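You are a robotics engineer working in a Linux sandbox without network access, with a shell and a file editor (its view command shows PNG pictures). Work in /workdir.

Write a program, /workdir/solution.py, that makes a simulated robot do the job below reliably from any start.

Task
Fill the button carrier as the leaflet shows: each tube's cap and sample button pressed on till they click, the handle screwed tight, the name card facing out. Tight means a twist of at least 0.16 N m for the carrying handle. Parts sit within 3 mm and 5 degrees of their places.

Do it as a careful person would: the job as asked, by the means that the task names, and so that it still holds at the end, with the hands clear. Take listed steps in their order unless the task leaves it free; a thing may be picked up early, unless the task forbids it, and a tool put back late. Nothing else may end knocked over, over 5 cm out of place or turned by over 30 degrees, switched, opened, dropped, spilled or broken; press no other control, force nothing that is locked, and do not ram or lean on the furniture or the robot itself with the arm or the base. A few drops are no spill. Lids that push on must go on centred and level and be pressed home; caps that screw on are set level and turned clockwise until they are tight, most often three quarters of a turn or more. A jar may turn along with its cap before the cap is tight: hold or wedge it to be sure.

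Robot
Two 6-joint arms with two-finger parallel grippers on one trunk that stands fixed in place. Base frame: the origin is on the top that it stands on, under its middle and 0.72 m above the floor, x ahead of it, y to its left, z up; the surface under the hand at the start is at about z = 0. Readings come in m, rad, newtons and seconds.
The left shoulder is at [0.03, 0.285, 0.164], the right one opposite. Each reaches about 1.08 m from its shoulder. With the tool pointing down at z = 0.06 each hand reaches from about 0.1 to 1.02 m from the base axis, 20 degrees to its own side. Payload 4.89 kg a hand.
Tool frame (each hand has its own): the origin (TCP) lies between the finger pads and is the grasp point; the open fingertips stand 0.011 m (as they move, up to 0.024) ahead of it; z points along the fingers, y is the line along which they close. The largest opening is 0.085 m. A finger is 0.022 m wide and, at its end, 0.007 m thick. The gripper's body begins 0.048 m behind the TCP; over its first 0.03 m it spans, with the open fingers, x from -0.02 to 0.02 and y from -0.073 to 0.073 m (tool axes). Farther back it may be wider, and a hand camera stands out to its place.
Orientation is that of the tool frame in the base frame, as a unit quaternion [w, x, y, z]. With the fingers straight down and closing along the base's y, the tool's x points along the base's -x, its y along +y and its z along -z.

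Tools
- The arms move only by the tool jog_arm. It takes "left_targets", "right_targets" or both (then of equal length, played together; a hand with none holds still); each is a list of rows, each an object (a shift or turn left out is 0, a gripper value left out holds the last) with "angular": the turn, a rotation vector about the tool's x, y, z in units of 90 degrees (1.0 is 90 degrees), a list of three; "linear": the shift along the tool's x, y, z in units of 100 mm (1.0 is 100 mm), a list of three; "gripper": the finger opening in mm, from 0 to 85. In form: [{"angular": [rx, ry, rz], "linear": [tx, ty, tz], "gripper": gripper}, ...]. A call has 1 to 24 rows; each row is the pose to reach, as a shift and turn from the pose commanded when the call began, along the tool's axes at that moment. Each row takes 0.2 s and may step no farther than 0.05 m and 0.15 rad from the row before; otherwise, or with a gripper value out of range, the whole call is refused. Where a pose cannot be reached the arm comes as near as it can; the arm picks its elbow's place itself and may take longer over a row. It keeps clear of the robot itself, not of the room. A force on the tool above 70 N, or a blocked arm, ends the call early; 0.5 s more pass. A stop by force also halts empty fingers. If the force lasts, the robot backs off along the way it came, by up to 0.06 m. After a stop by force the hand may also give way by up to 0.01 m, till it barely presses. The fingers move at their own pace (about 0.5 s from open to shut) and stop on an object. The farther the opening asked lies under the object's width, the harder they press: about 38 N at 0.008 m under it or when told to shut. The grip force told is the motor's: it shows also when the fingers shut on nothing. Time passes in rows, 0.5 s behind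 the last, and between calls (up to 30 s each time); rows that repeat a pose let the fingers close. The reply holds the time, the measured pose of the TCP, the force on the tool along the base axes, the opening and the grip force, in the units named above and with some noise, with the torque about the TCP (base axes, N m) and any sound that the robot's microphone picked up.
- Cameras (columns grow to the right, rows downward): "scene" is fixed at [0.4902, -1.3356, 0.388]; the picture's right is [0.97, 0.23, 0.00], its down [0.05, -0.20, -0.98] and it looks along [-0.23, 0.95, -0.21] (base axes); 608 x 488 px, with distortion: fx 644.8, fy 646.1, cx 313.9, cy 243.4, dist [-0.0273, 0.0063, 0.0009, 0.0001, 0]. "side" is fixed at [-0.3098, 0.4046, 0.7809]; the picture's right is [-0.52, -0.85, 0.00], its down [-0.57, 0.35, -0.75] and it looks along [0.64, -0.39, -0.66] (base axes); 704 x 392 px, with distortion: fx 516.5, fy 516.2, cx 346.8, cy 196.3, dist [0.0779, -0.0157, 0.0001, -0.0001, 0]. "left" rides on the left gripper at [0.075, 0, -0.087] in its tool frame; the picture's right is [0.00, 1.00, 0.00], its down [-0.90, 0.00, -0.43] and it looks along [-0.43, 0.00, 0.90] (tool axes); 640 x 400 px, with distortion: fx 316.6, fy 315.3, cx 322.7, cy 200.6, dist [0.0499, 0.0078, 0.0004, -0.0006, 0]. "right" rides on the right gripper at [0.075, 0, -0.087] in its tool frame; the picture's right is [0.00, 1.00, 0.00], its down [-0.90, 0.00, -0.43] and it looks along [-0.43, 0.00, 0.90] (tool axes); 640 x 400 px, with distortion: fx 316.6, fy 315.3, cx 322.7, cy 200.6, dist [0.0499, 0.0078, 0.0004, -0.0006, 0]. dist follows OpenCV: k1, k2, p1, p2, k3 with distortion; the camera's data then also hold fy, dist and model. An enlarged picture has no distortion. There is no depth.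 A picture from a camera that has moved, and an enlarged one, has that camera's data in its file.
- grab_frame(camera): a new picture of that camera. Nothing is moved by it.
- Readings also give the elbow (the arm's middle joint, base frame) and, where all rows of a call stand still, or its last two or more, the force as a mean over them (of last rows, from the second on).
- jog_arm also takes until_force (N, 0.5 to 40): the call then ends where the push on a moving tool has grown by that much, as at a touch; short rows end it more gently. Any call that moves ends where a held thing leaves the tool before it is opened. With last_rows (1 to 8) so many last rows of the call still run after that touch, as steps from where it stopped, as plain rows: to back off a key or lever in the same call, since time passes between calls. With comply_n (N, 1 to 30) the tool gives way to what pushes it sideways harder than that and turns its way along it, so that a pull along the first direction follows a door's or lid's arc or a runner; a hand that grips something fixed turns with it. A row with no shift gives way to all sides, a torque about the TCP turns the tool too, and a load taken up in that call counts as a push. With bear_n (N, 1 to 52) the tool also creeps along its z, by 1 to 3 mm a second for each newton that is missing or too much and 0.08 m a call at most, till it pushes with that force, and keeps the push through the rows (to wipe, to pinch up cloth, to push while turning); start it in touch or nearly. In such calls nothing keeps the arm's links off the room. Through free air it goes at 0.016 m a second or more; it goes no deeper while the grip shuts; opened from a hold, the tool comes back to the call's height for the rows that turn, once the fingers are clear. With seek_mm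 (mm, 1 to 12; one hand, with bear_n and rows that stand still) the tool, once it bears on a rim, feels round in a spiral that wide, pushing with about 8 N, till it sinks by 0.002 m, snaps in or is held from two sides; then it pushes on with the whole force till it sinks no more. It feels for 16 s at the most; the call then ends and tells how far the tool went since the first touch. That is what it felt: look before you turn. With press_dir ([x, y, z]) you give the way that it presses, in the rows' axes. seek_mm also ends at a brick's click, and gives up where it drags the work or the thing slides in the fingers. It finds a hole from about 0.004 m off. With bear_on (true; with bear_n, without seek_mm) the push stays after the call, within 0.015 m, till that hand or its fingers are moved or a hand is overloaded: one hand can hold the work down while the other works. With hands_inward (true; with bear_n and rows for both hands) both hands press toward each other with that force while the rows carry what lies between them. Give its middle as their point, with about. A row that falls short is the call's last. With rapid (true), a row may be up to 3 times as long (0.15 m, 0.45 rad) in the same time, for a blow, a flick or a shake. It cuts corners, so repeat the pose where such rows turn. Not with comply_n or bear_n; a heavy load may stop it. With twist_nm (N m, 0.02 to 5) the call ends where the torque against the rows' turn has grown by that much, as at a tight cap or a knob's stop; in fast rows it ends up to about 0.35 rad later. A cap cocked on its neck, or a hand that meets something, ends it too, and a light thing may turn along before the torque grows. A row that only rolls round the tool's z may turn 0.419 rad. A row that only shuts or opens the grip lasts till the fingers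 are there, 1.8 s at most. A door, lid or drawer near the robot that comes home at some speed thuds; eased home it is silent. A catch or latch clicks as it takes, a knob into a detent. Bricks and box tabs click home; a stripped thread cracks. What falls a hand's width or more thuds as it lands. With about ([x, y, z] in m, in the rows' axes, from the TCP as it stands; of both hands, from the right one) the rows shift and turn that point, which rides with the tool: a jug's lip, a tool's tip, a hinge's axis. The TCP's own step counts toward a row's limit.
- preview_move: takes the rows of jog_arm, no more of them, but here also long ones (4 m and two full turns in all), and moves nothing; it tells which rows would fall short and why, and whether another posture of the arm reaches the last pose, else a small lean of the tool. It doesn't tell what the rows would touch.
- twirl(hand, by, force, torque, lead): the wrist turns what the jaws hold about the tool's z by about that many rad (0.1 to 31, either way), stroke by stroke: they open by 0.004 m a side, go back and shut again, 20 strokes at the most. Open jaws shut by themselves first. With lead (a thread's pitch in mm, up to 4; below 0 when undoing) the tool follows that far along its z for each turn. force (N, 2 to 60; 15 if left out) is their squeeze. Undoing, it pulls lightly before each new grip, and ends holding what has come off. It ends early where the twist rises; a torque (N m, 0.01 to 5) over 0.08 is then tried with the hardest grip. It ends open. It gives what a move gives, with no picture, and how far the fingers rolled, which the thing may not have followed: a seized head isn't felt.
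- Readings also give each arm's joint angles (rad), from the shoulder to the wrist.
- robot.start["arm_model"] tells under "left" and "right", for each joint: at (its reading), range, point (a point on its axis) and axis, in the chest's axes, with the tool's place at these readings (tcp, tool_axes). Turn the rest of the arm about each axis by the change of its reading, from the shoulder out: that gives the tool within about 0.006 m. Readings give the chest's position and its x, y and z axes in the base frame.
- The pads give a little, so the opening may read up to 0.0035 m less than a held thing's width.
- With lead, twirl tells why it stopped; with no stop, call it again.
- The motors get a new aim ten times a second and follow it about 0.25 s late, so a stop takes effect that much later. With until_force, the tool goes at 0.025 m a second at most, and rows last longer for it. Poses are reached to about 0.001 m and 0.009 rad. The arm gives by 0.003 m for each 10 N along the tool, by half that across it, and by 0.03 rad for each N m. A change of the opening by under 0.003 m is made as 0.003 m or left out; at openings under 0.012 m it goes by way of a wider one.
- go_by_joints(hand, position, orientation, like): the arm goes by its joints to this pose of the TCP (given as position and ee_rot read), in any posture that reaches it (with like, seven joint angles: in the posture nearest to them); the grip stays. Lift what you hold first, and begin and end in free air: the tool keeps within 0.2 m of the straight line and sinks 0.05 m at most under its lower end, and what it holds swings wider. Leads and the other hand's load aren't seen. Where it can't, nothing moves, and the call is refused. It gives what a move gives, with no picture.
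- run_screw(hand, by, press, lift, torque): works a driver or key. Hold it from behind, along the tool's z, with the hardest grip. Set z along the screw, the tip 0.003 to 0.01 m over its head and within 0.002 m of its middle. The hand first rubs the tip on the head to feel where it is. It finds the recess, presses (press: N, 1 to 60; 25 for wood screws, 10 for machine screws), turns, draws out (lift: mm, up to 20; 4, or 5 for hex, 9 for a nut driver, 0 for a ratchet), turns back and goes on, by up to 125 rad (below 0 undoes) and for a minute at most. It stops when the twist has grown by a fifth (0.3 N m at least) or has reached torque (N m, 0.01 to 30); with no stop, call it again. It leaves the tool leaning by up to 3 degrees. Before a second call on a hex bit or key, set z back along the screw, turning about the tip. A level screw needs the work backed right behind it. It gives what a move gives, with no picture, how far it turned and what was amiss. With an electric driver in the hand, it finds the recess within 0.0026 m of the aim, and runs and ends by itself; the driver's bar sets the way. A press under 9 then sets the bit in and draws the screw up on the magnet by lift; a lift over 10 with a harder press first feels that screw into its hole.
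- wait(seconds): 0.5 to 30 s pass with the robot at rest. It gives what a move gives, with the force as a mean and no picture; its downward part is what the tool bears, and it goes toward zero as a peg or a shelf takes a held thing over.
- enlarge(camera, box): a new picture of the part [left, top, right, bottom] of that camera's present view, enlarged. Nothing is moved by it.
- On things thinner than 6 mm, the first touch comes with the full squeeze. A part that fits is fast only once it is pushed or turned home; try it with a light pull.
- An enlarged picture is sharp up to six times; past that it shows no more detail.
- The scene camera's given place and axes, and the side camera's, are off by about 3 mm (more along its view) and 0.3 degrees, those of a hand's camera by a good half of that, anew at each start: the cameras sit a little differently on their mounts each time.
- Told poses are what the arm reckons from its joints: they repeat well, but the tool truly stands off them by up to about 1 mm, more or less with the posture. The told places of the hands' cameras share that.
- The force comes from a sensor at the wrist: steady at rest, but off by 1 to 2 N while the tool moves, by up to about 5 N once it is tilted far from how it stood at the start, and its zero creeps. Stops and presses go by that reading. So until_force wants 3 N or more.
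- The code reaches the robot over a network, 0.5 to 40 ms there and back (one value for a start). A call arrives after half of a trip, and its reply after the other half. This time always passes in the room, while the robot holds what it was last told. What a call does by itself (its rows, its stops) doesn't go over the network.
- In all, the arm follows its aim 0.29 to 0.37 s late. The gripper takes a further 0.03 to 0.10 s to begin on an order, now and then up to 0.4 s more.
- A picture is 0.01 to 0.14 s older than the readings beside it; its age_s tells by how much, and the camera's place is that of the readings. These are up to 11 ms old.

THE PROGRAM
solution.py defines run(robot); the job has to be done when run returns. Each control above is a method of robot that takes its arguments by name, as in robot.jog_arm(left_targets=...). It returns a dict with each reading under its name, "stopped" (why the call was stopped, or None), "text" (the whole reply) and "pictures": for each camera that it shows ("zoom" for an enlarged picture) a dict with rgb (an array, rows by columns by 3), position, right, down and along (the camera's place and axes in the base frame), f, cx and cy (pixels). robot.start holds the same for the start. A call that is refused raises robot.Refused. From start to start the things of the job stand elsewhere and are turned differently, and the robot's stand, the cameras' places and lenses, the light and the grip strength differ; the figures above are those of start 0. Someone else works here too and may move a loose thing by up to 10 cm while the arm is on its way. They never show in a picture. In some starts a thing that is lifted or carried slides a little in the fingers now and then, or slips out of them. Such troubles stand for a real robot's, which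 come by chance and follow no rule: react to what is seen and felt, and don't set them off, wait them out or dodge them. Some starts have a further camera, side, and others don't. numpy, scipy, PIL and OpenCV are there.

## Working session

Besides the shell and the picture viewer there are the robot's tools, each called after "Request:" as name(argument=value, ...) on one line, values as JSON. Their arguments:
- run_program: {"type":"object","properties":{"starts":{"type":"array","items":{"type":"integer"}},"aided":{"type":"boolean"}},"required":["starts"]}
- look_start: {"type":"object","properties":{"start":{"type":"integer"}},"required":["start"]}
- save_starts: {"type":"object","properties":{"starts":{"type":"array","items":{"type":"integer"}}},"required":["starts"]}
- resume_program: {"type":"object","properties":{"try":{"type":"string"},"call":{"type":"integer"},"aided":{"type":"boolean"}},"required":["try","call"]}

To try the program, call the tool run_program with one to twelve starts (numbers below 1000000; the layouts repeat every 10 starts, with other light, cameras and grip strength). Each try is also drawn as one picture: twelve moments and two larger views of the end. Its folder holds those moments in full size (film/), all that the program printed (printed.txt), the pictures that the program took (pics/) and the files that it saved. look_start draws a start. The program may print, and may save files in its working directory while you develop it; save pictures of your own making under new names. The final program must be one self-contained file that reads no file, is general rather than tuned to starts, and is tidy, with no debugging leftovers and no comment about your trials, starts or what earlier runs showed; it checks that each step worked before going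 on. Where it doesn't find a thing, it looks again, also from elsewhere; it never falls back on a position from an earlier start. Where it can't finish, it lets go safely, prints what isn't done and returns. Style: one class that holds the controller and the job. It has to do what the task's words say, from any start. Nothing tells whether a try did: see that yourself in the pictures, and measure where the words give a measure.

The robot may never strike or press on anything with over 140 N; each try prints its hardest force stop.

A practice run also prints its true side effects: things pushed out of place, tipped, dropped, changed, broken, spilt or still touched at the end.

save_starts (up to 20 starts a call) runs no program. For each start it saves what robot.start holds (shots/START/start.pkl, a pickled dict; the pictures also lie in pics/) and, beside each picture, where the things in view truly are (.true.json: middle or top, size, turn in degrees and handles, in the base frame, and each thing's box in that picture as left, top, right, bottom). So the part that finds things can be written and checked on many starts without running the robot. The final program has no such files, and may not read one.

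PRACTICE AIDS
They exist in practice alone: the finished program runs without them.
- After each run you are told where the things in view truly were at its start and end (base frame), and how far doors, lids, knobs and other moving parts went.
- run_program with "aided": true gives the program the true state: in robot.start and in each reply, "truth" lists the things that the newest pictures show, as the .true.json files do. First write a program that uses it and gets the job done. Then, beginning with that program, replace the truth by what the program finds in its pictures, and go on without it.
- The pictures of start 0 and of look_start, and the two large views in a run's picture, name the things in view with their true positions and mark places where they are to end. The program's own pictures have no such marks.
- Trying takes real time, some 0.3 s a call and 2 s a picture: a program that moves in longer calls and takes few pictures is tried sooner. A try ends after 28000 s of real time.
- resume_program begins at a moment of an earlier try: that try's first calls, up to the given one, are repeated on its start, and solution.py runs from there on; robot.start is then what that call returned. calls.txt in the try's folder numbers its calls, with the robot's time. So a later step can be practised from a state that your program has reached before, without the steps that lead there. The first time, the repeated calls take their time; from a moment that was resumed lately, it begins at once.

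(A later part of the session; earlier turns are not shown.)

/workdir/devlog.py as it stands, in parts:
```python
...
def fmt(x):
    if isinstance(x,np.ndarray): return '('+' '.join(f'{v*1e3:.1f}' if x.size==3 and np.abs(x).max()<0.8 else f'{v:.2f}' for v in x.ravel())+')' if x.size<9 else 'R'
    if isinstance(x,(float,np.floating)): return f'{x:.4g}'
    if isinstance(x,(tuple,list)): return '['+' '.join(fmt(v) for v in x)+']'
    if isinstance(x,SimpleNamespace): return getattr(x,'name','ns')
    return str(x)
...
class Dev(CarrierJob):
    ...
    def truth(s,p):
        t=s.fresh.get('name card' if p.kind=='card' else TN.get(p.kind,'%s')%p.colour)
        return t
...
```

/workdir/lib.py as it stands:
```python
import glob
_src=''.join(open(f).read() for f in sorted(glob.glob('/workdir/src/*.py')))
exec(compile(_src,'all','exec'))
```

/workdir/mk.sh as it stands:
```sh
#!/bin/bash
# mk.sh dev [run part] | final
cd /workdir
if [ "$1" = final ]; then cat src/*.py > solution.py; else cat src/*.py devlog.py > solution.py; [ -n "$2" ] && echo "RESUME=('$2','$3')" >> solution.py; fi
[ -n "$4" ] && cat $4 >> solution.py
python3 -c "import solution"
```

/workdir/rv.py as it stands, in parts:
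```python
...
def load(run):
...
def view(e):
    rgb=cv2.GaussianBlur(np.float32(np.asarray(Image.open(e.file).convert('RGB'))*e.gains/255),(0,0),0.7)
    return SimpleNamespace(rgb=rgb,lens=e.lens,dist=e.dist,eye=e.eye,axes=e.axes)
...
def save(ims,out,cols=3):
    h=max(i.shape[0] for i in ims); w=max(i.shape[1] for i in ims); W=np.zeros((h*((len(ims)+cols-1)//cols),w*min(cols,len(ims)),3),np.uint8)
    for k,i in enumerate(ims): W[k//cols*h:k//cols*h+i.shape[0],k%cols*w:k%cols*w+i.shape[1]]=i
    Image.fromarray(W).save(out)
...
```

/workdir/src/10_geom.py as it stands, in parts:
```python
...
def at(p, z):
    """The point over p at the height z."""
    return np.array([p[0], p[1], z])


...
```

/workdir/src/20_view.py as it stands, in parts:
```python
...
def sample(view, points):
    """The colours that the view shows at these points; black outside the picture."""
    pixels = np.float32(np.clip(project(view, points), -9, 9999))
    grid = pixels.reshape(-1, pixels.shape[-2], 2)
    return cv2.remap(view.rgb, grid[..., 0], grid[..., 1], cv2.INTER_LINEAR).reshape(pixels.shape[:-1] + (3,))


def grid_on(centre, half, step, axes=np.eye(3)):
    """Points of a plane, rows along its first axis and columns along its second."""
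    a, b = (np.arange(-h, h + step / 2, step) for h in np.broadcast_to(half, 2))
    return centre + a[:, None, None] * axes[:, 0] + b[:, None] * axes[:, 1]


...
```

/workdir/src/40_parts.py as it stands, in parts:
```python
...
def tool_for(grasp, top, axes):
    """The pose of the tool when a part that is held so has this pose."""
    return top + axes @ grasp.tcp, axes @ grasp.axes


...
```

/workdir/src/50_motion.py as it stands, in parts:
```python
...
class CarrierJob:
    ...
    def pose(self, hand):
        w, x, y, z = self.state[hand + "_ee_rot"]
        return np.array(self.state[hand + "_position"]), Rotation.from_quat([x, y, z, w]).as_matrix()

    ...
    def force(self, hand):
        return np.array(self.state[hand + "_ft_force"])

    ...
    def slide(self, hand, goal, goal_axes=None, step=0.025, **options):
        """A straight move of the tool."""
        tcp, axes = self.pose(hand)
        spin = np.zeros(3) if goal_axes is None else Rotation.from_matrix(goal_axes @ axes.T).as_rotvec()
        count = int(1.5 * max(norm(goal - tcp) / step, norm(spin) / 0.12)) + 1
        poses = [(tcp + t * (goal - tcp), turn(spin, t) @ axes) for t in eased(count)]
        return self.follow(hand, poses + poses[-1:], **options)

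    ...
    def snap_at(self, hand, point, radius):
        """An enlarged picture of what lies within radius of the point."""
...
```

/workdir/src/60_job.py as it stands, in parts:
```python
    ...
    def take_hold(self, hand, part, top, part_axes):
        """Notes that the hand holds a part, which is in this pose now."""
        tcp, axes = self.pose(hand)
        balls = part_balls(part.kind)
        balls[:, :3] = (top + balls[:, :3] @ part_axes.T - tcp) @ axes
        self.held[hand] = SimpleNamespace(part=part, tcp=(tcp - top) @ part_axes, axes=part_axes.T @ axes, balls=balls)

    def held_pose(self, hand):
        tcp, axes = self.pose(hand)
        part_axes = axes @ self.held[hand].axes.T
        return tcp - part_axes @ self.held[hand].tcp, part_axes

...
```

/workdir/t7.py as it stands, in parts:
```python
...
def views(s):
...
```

View /workdir/v/m.png

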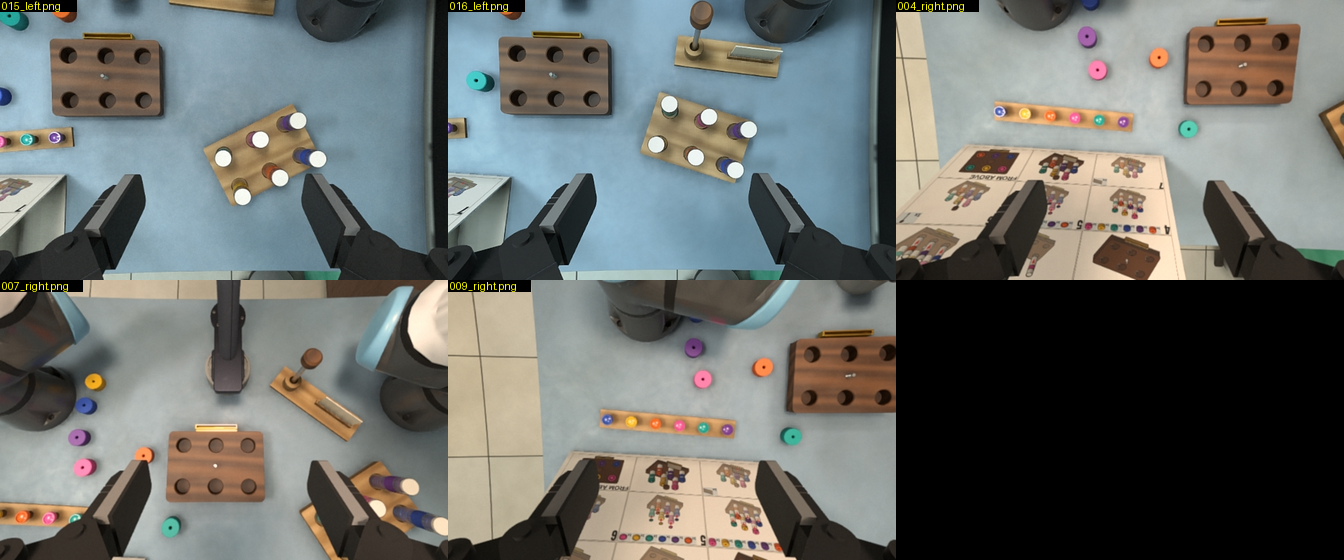

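```bash
cd /workdir && grep -A14 "FIT card" runs/022_start31/log.txt | cut -c1-170; grep -A22 "FIT card" runs/022_start34/log.txt | tail -13| cut -c1-170; cat > t22.py <<'E'
from rv import *
ims=[]
for r in ('022_start31','022_start34'):
  for e in load(r):
    if e.now=='card' and e.why in('check_hold','sight_seat','spot'): ims.append(np.asarray(Image.open(e.file).convert('RGB')))
save([cv2.resize(i,None,fx=0.75,fy=0.75,interpolation=cv2.INTER_AREA) for i in ims],'v/m.png')
E
python3 t22.py
```

```text
[794|395] FIT card
[794|395]   plan right cost 1.274 tilt 0 (-0.0 -33.0 11.1) 0.9
[799|397]   card (-0.9 0.3 0.0) -1 0 0.8387 [truth-exp (0.4 -0.8 0.0) tilt 0 yaw -75]
[799|397]   plan right cost 1.255 tilt 0 (-0.0 -33.0 11.1) 0.9
[801|398]     fingers 13 13.1 0
[808|401]   spot (-1.2 -1.3 0.0) [1] [truth-exp (1.6 0.5 0.0) tilt 0 yaw -75]
[812|404]     fingers 0 1.9 32.6
[819|407]   hold 0.0019 32.4 moved (0.0 0.0 0.0) dr 0.04638 [0.6 3.408] [truth-exp (1.1 0.8 0.4) tilt 0 yaw -90]
[819|408]   seat (124.2 -26.2 59.0) (-1.3 -2.3 0.0) [0.4708 2.07]
[823|410]   lower 3.052 (0.9 0.0 3.1) (600.0 -200.0 -600.0) True
[824|411]     fingers 6 5.8 0.1
[831|414]   card (1.4 0.1 0.0) -1 0.1291 1 [truth-exp (1.4 0.1 0.0) tilt 0 yaw -90]
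[836|415] END []
[836|416] card {'name': 'name card', 'centre': [0.127, -0.026, 0.034], 'size': [0.084, 0.002, 0.05], 'yaw': -90.0, 'tilt': 0, 'foot_top_z': [0.009, 0.059]} 
[847|410]   plan right cost 2.988 tilt -3 (-0.0 32.1 11.1) 1
[852|412]   card (0.7 0.4 0.0) -1 0 0.9839 [truth-exp (-0.2 0.1 0.0) tilt 0 yaw -93]
[852|412]   plan right cost 3.841 tilt -6 (-0.0 31.1 11.0) 0.9
[854|413]     fingers 13 13.2 0.1
[864|417]   spot (-1.6 1.3 0.0) [1] [truth-exp (1.4 -1.2 0.0) tilt 0 yaw -93]
[868|420]     fingers 0 2 25.8
[874|423]   hold 0.002 25.3 moved (0.0 0.0 0.0) dr 0.07776 [0.6167 3.027] [truth-exp (0.3 -1.0 -0.6) tilt 6 yaw -90]
[874|424]   seat (75.4 76.7 59.0) (-1.1 2.4 0.0) [0.2749 1.77]
[878|426]   lower 3.165 (0.8 0.1 3.2) (1.40 0.60 0.20) True
[880|427]     fingers 6 6 0.9
[888|431]   card (-2.0 -0.8 0.0) -1 0.09529 0.8226 [truth-exp (1.5 -0.9 0.0) tilt 5 yaw -90]
[895|433] END []
[895|434] card {'name': 'name card', 'centre': [0.075, 0.075, 0.034], 'size': [0.084, 0.002, 0.05], 'yaw': -90.0, 'tilt': 5, 'foot_top_z': [0.009, 0.059]} 
```

View /workdir/v/m.png

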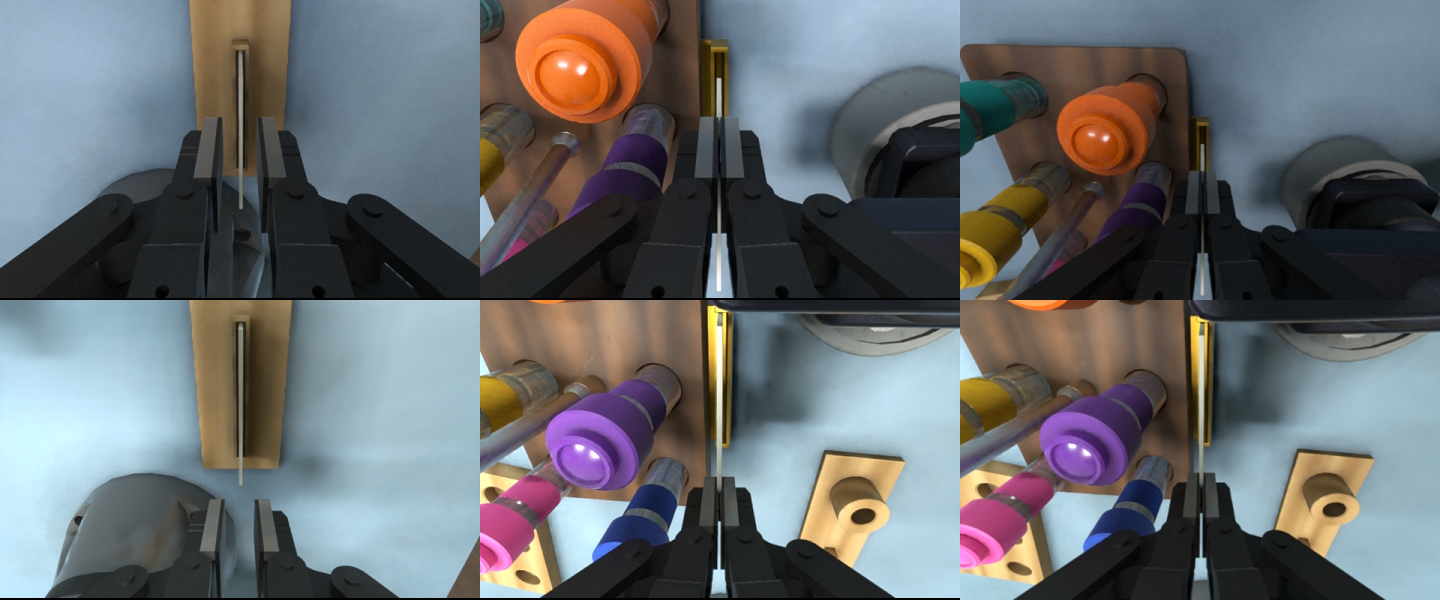

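```bash
cd /workdir && cat > x.py <<'E'
def run(robot):
    j=Dev(robot); d=glob.glob('/workdir/runs/022_start31*')[0]
    vars(j).update(pickle.load(open(glob.glob(d+'/ck_card_*.pkl')[0],'rb')))
    e=[e for e in pickle.load(open(d+'/views.pkl','rb')) if e['now']=='card' and e['why']=='sight_seat'][0]
    p=j.parts['card',None]; h='right'; j.take_hold(h,p,*e['held'][1:]); del j.things['card']
    seat=np.array([0.1242,-0.0262,0.059]); ax=e['held'][2]; home=j.pose(h)
    for dx,dy in ((0,0),(0,1),(0,-1),(0,2),(0,-2),(1,0),(2,0),(3,0),(-1,0),(0,3),(0,-3)):
        top=seat+np.array([dx,dy,0])*1e-3; tcp,tool=tool_for(j.held[h],top,ax)
        j.slide(h,tcp+0.016*Z,tool); j.slide(h,tcp-0.003*Z,tool,step=0.002,until_force=3)
        r=j.held_pose(h)[0]-top; F=j.force(h); Tq=j.state[h+'_torque']
        j.slide(h,*home); j.snap_at(h,j.held_pose(h)[0],0.06); t=j.truth(p); tb=j.fresh.get('purple cap')
        print(dx,dy,fmt(r),F,Tq,t['centre'],t['tilt'],t['foot_top_z'],tb and tb['centre'])
    pickle.dump(j.saved,open('views.pkl','wb'))
E
./mk.sh dev "" "" x.py; sed -n '406,412p' runs/022_start31/calls.txt
```

```text
406 818.8 s jog_arm
407 818.8 s enlarge
408 818.8 s grab_frame
409 820.8 s jog_arm
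410 822.8 s jog_arm
411 824.4 s jog_arm
412 826.4 s jog_arm
```

Request:
resume_program(try="022_start31", call=408, aided=true)

```text
start 31: the program ran to its end; ended at 871 s after 45 calls; force stops 0; side effects: tubes card is still touched; picture: runs/023_start31/film.png
truly, at the start (base frame, m): pink button tube middle [0.266, 0.218, 0.053], turned -81.0 degrees; yellow button tube middle [0.346, 0.162, 0.053], turned -81.0 degrees; teal button tube middle [0.277, 0.15, 0.053], turned -81.0 degrees; blue button tube middle [0.324, 0.296, 0.053], turned -81.0 degrees; purple button tube middle [0.255, 0.285, 0.053], turned -81.0 degrees; orange button tube middle [0.335, 0.229, 0.053], turned -81.0 degrees; name card middle [0.04, 0.277, 0.033], turned -75.0 degrees; pink cap middle [0.216, -0.307, 0.01], turned 176.0 degrees; pink sample button middle [0.3, -0.306, 0.018], turned 176.0 degrees; yellow cap middle [0.075, -0.297, 0.01], turned -160.0 degrees; yellow sample button middle [0.293, -0.406, 0.018], turned 176.0 degrees; teal cap middle [0.219, -0.229, 0.01], turned -179.0 degrees; teal sample button middle [0.303, -0.256, 0.018], turned 176.0 degrees; blue cap middle [0.08, -0.195, 0.01], turned 154.0 degrees; blue sample button middle [0.29, -0.456, 0.018], turned 176.0 degrees; purple cap middle [0.21, -0.413, 0.01], turned 153.0 degrees
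truly, at the end (base frame, m): pink button tube middle [0.252, 0.043, 0.056], turned -111.0 degrees; yellow button tube middle [0.251, -0.026, 0.056], turned -110.0 degrees; teal button tube middle [0.251, -0.094, 0.056], turned -111.0 degrees; blue button tube middle [0.168, 0.043, 0.056], turned -141.0 degrees; purple button tube middle [0.168, -0.026, 0.056], turned -141.0 degrees; orange button tube middle [0.167, -0.094, 0.056], turned -126.0 degrees; name card middle [0.127, -0.024, 0.075], turned -90.0 degrees; pink cap middle [0.252, 0.043, 0.101], turned -154.0 degrees; pink sample button middle [0.252, 0.043, 0.111], turned -169.0 degrees; yellow cap middle [0.251, -0.026, 0.101], turned -26.0 degrees; yellow sample button middle [0.251, -0.026, 0.111], turned -170.0 degrees; teal cap middle [0.251, -0.094, 0.101], turned -165.0 degrees; teal sample button middle [0.251, -0.094, 0.111], turned 176.0 degrees; blue cap middle [0.168, 0.043, 0.101], turned 168.0 degrees; blue sample button middle [0.168, 0.043, 0.111], turned -109.0 degrees; purple cap middle [0.168, -0.026, 0.101], turned 153.0 degrees
0 0 (0.6 -0.2 4.4) [ 1.1  0.3 -0.8] [-0.08, -0.1, -0.04] [0.126, -0.023, 0.076] 0 [0.05, 0.101] [0.168, -0.026, 0.101]
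0 1 (0.6 0.5 11.2) [ 0.7 -0.3 -0.4] [0.07, 0.09, -0.03] [0.127, -0.024, 0.075] 0 [0.05, 0.101] [0.168, -0.026, 0.101]
0 -1 (0.2 0.1 11.8) [ 0.1 -0.4 -0.7] [0.03, -0.01, -0.01] [0.127, -0.023, 0.075] 0 [0.05, 0.1] [0.168, -0.026, 0.101]
0 2 (-0.2 0.4 11.2) [ 0.  -0.6  0. ] [0.12, -0.02, -0.03] [0.127, -0.024, 0.075] 0 [0.05, 0.101] [0.168, -0.026, 0.101]
0 -2 (0.4 0.1 11.9) [-0.6 -0.7 -0.2] [0.07, -0.08, -0.04] [0.127, -0.023, 0.076] 1 [0.05, 0.101] [0.168, -0.026, 0.101]
1 0 (0.6 0.1 -0.2) [-0.1 -0.1 -0.4] [-0.02, 0.02, -0.01] [0.126, -0.024, 0.075] 0 [0.05, 0.101] [0.168, -0.026, 0.101]
2 0 (-0.4 0.4 -0.2) [-0.3 -0.1  0.6] [0.01, -0.01, 0.01] [0.128, -0.024, 0.075] 0 [0.05, 0.1] [0.168, -0.026, 0.101]
3 0 (-0.5 0.1 9.6) [-0.4  0.1 -0.4] [-0.02, 0.03, -0.03] [0.128, -0.023, 0.075] 0 [0.05, 0.1] [0.168, -0.026, 0.101]
-1 0 (-0.1 0.0 12.0) [0.  0.  0.2] [-0.06, 0.03, -0.02] [0.127, -0.024, 0.075] 0 [0.05, 0.1] [0.168, -0.026, 0.101]
0 3 (0.6 0.5 11.1) [-0.5 -0.4  0.1] [0.1, -0.09, -0.04] [0.126, -0.023, 0.076] 0 [0.051, 0.101] [0.168, -0.026, 0.101]
0 -3 (0.2 0.2 11.6) [ 0.3  0.2 -0.3] [-0.03, 0.04, -0.02] [0.127, -0.024, 0.075] 0 [0.05, 0.101] [0.168, -0.026, 0.101]
```

```bash
cd /workdir && sed -i 's/for dx,dy in .*:$/for dx,dy in [(1.4,y) for y in (0,0.7,-0.7,1.4,-1.4,2.1,-2.1,2.8,-2.8)]:/' x.py && ./mk.sh dev "" "" x.py
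```

```text
(no output)
```

Request:
resume_program(try="022_start31", call=408, aided=true)

```text
start 31: the program ran to its end; ended at 863 s after 37 calls; force stops 0; side effects: tubes card is still touched; picture: runs/024_start31/film.png
truly, at the start (base frame, m): pink button tube middle [0.266, 0.218, 0.053], turned -81.0 degrees; yellow button tube middle [0.346, 0.162, 0.053], turned -81.0 degrees; teal button tube middle [0.277, 0.15, 0.053], turned -81.0 degrees; blue button tube middle [0.324, 0.296, 0.053], turned -81.0 degrees; purple button tube middle [0.255, 0.285, 0.053], turned -81.0 degrees; orange button tube middle [0.335, 0.229, 0.053], turned -81.0 degrees; name card middle [0.04, 0.277, 0.033], turned -75.0 degrees; pink cap middle [0.216, -0.307, 0.01], turned 176.0 degrees; pink sample button middle [0.3, -0.306, 0.018], turned 176.0 degrees; yellow cap middle [0.075, -0.297, 0.01], turned -160.0 degrees; yellow sample button middle [0.293, -0.406, 0.018], turned 176.0 degrees; teal cap middle [0.219, -0.229, 0.01], turned -179.0 degrees; teal sample button middle [0.303, -0.256, 0.018], turned 176.0 degrees; blue cap middle [0.08, -0.195, 0.01], turned 154.0 degrees; blue sample button middle [0.29, -0.456, 0.018], turned 176.0 degrees; purple cap middle [0.21, -0.413, 0.01], turned 153.0 degrees
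truly, at the end (base frame, m): pink button tube middle [0.252, 0.043, 0.056], turned -111.0 degrees; yellow button tube middle [0.251, -0.026, 0.056], turned -110.0 degrees; teal button tube middle [0.251, -0.094, 0.056], turned -111.0 degrees; blue button tube middle [0.168, 0.043, 0.056], turned -141.0 degrees; purple button tube middle [0.168, -0.026, 0.056], turned -141.0 degrees; orange button tube middle [0.167, -0.094, 0.056], turned -126.0 degrees; name card middle [0.127, -0.023, 0.075], turned -90.0 degrees; pink cap middle [0.252, 0.043, 0.101], turned -154.0 degrees; pink sample button middle [0.252, 0.043, 0.111], turned -169.0 degrees; yellow cap middle [0.251, -0.026, 0.101], turned -26.0 degrees; yellow sample button middle [0.251, -0.026, 0.111], turned -170.0 degrees; teal cap middle [0.251, -0.094, 0.101], turned -165.0 degrees; teal sample button middle [0.251, -0.094, 0.111], turned 176.0 degrees; blue cap middle [0.168, 0.043, 0.101], turned 168.0 degrees; blue sample button middle [0.168, 0.043, 0.111], turned -109.0 degrees; purple cap middle [0.168, -0.026, 0.101], turned 153.0 degrees
1.4 0 (0.3 0.0 -0.2) [-0.6 -0.4  0.4] [0.03, -0.09, -0.03] [0.127, -0.023, 0.075] 0 [0.05, 0.1] [0.168, -0.026, 0.101]
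1.4 0.7 (0.1 0.2 -0.1) [-0.4 -0.4  1.1] [-0.12, -0.03, -0.02] [0.127, -0.023, 0.075] 0 [0.05, 0.1] [0.168, -0.026, 0.101]
1.4 -0.7 (0.2 0.1 -0.4) [-0.3 -0.5  0.2] [0.06, -0.02, -0.02] [0.127, -0.024, 0.075] 0 [0.05, 0.101] [0.168, -0.026, 0.101]
1.4 1.4 (-0.1 0.7 11.5) [-0.3 -0.3 -0.8] [0.03, -0.07, -0.05] [0.127, -0.023, 0.075] 0 [0.05, 0.101] [0.168, -0.026, 0.101]
1.4 -1.4 (-0.3 -0.4 11.7) [ 0.  -0.3 -0.1] [0.03, 0.0, -0.02] [0.126, -0.023, 0.075] 0 [0.05, 0.1] [0.168, -0.026, 0.101]
1.4 2.1 (0.6 0.2 11.2) [0.4 0.1 0. ] [0.05, 0.04, -0.05] [0.127, -0.024, 0.076] 0 [0.051, 0.101] [0.168, -0.026, 0.101]
1.4 -2.1 (-0.1 0.4 11.8) [-0.5  0.2 -0.5] [-0.04, -0.08, -0.04] [0.128, -0.024, 0.075] 0 [0.05, 0.1] [0.168, -0.026, 0.101]
1.4 2.8 (0.4 0.8 11.4) [0.4 0.1 0.2] [0.06, 0.02, -0.02] [0.126, -0.023, 0.075] 0 [0.05, 0.101] [0.168, -0.026, 0.101]
1.4 -2.8 (0.0 -0.4 11.8) [0.4 0.  0.1] [-0.03, 0.05, -0.04] [0.127, -0.023, 0.075] 0 [0.05, 0.1] [0.168, -0.026, 0.101]
```

```bash
cd /workdir && cat > t23.py <<'E'
from rv import *
ims=[]
def rect(v,c,z):
    g=grid_on(at(c,z),(0.012,0.055),0.0001); im=np.ascontiguousarray(np.uint8(np.clip(sample(v,g),0,1)**0.7*255))
    for k in range(0,1101,50): im[:6+6*(k%100==50),min(k,im.shape[1]-1)]=255
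    for k in range(20,241,50): im[k,:10+10*(k==120)]=255
    return im
E=load('022_start31')
for e in E:
    if e.now=='card' and e.why=='check_hold': ims.append(rect(view(e),(0.1256,-0.0262),0.02))
    if e.now=='card' and e.why=='sight_seat': ims.append(rect(view(e),(0.1256,-0.0262),0.02))
    if e.now=='handle' and e.why=='sight_seat': ims.append(rect(view(e),(0.1256,-0.0246),0.02))
for e in load('022_start34'):
    if e.now=='card' and e.why=='check_hold': ims.append(rect(view(e),(0.0765,0.0755),0.02))
save(ims,'v/m.png',1)
E
python3 t23.py
```

```text
(no output)
```

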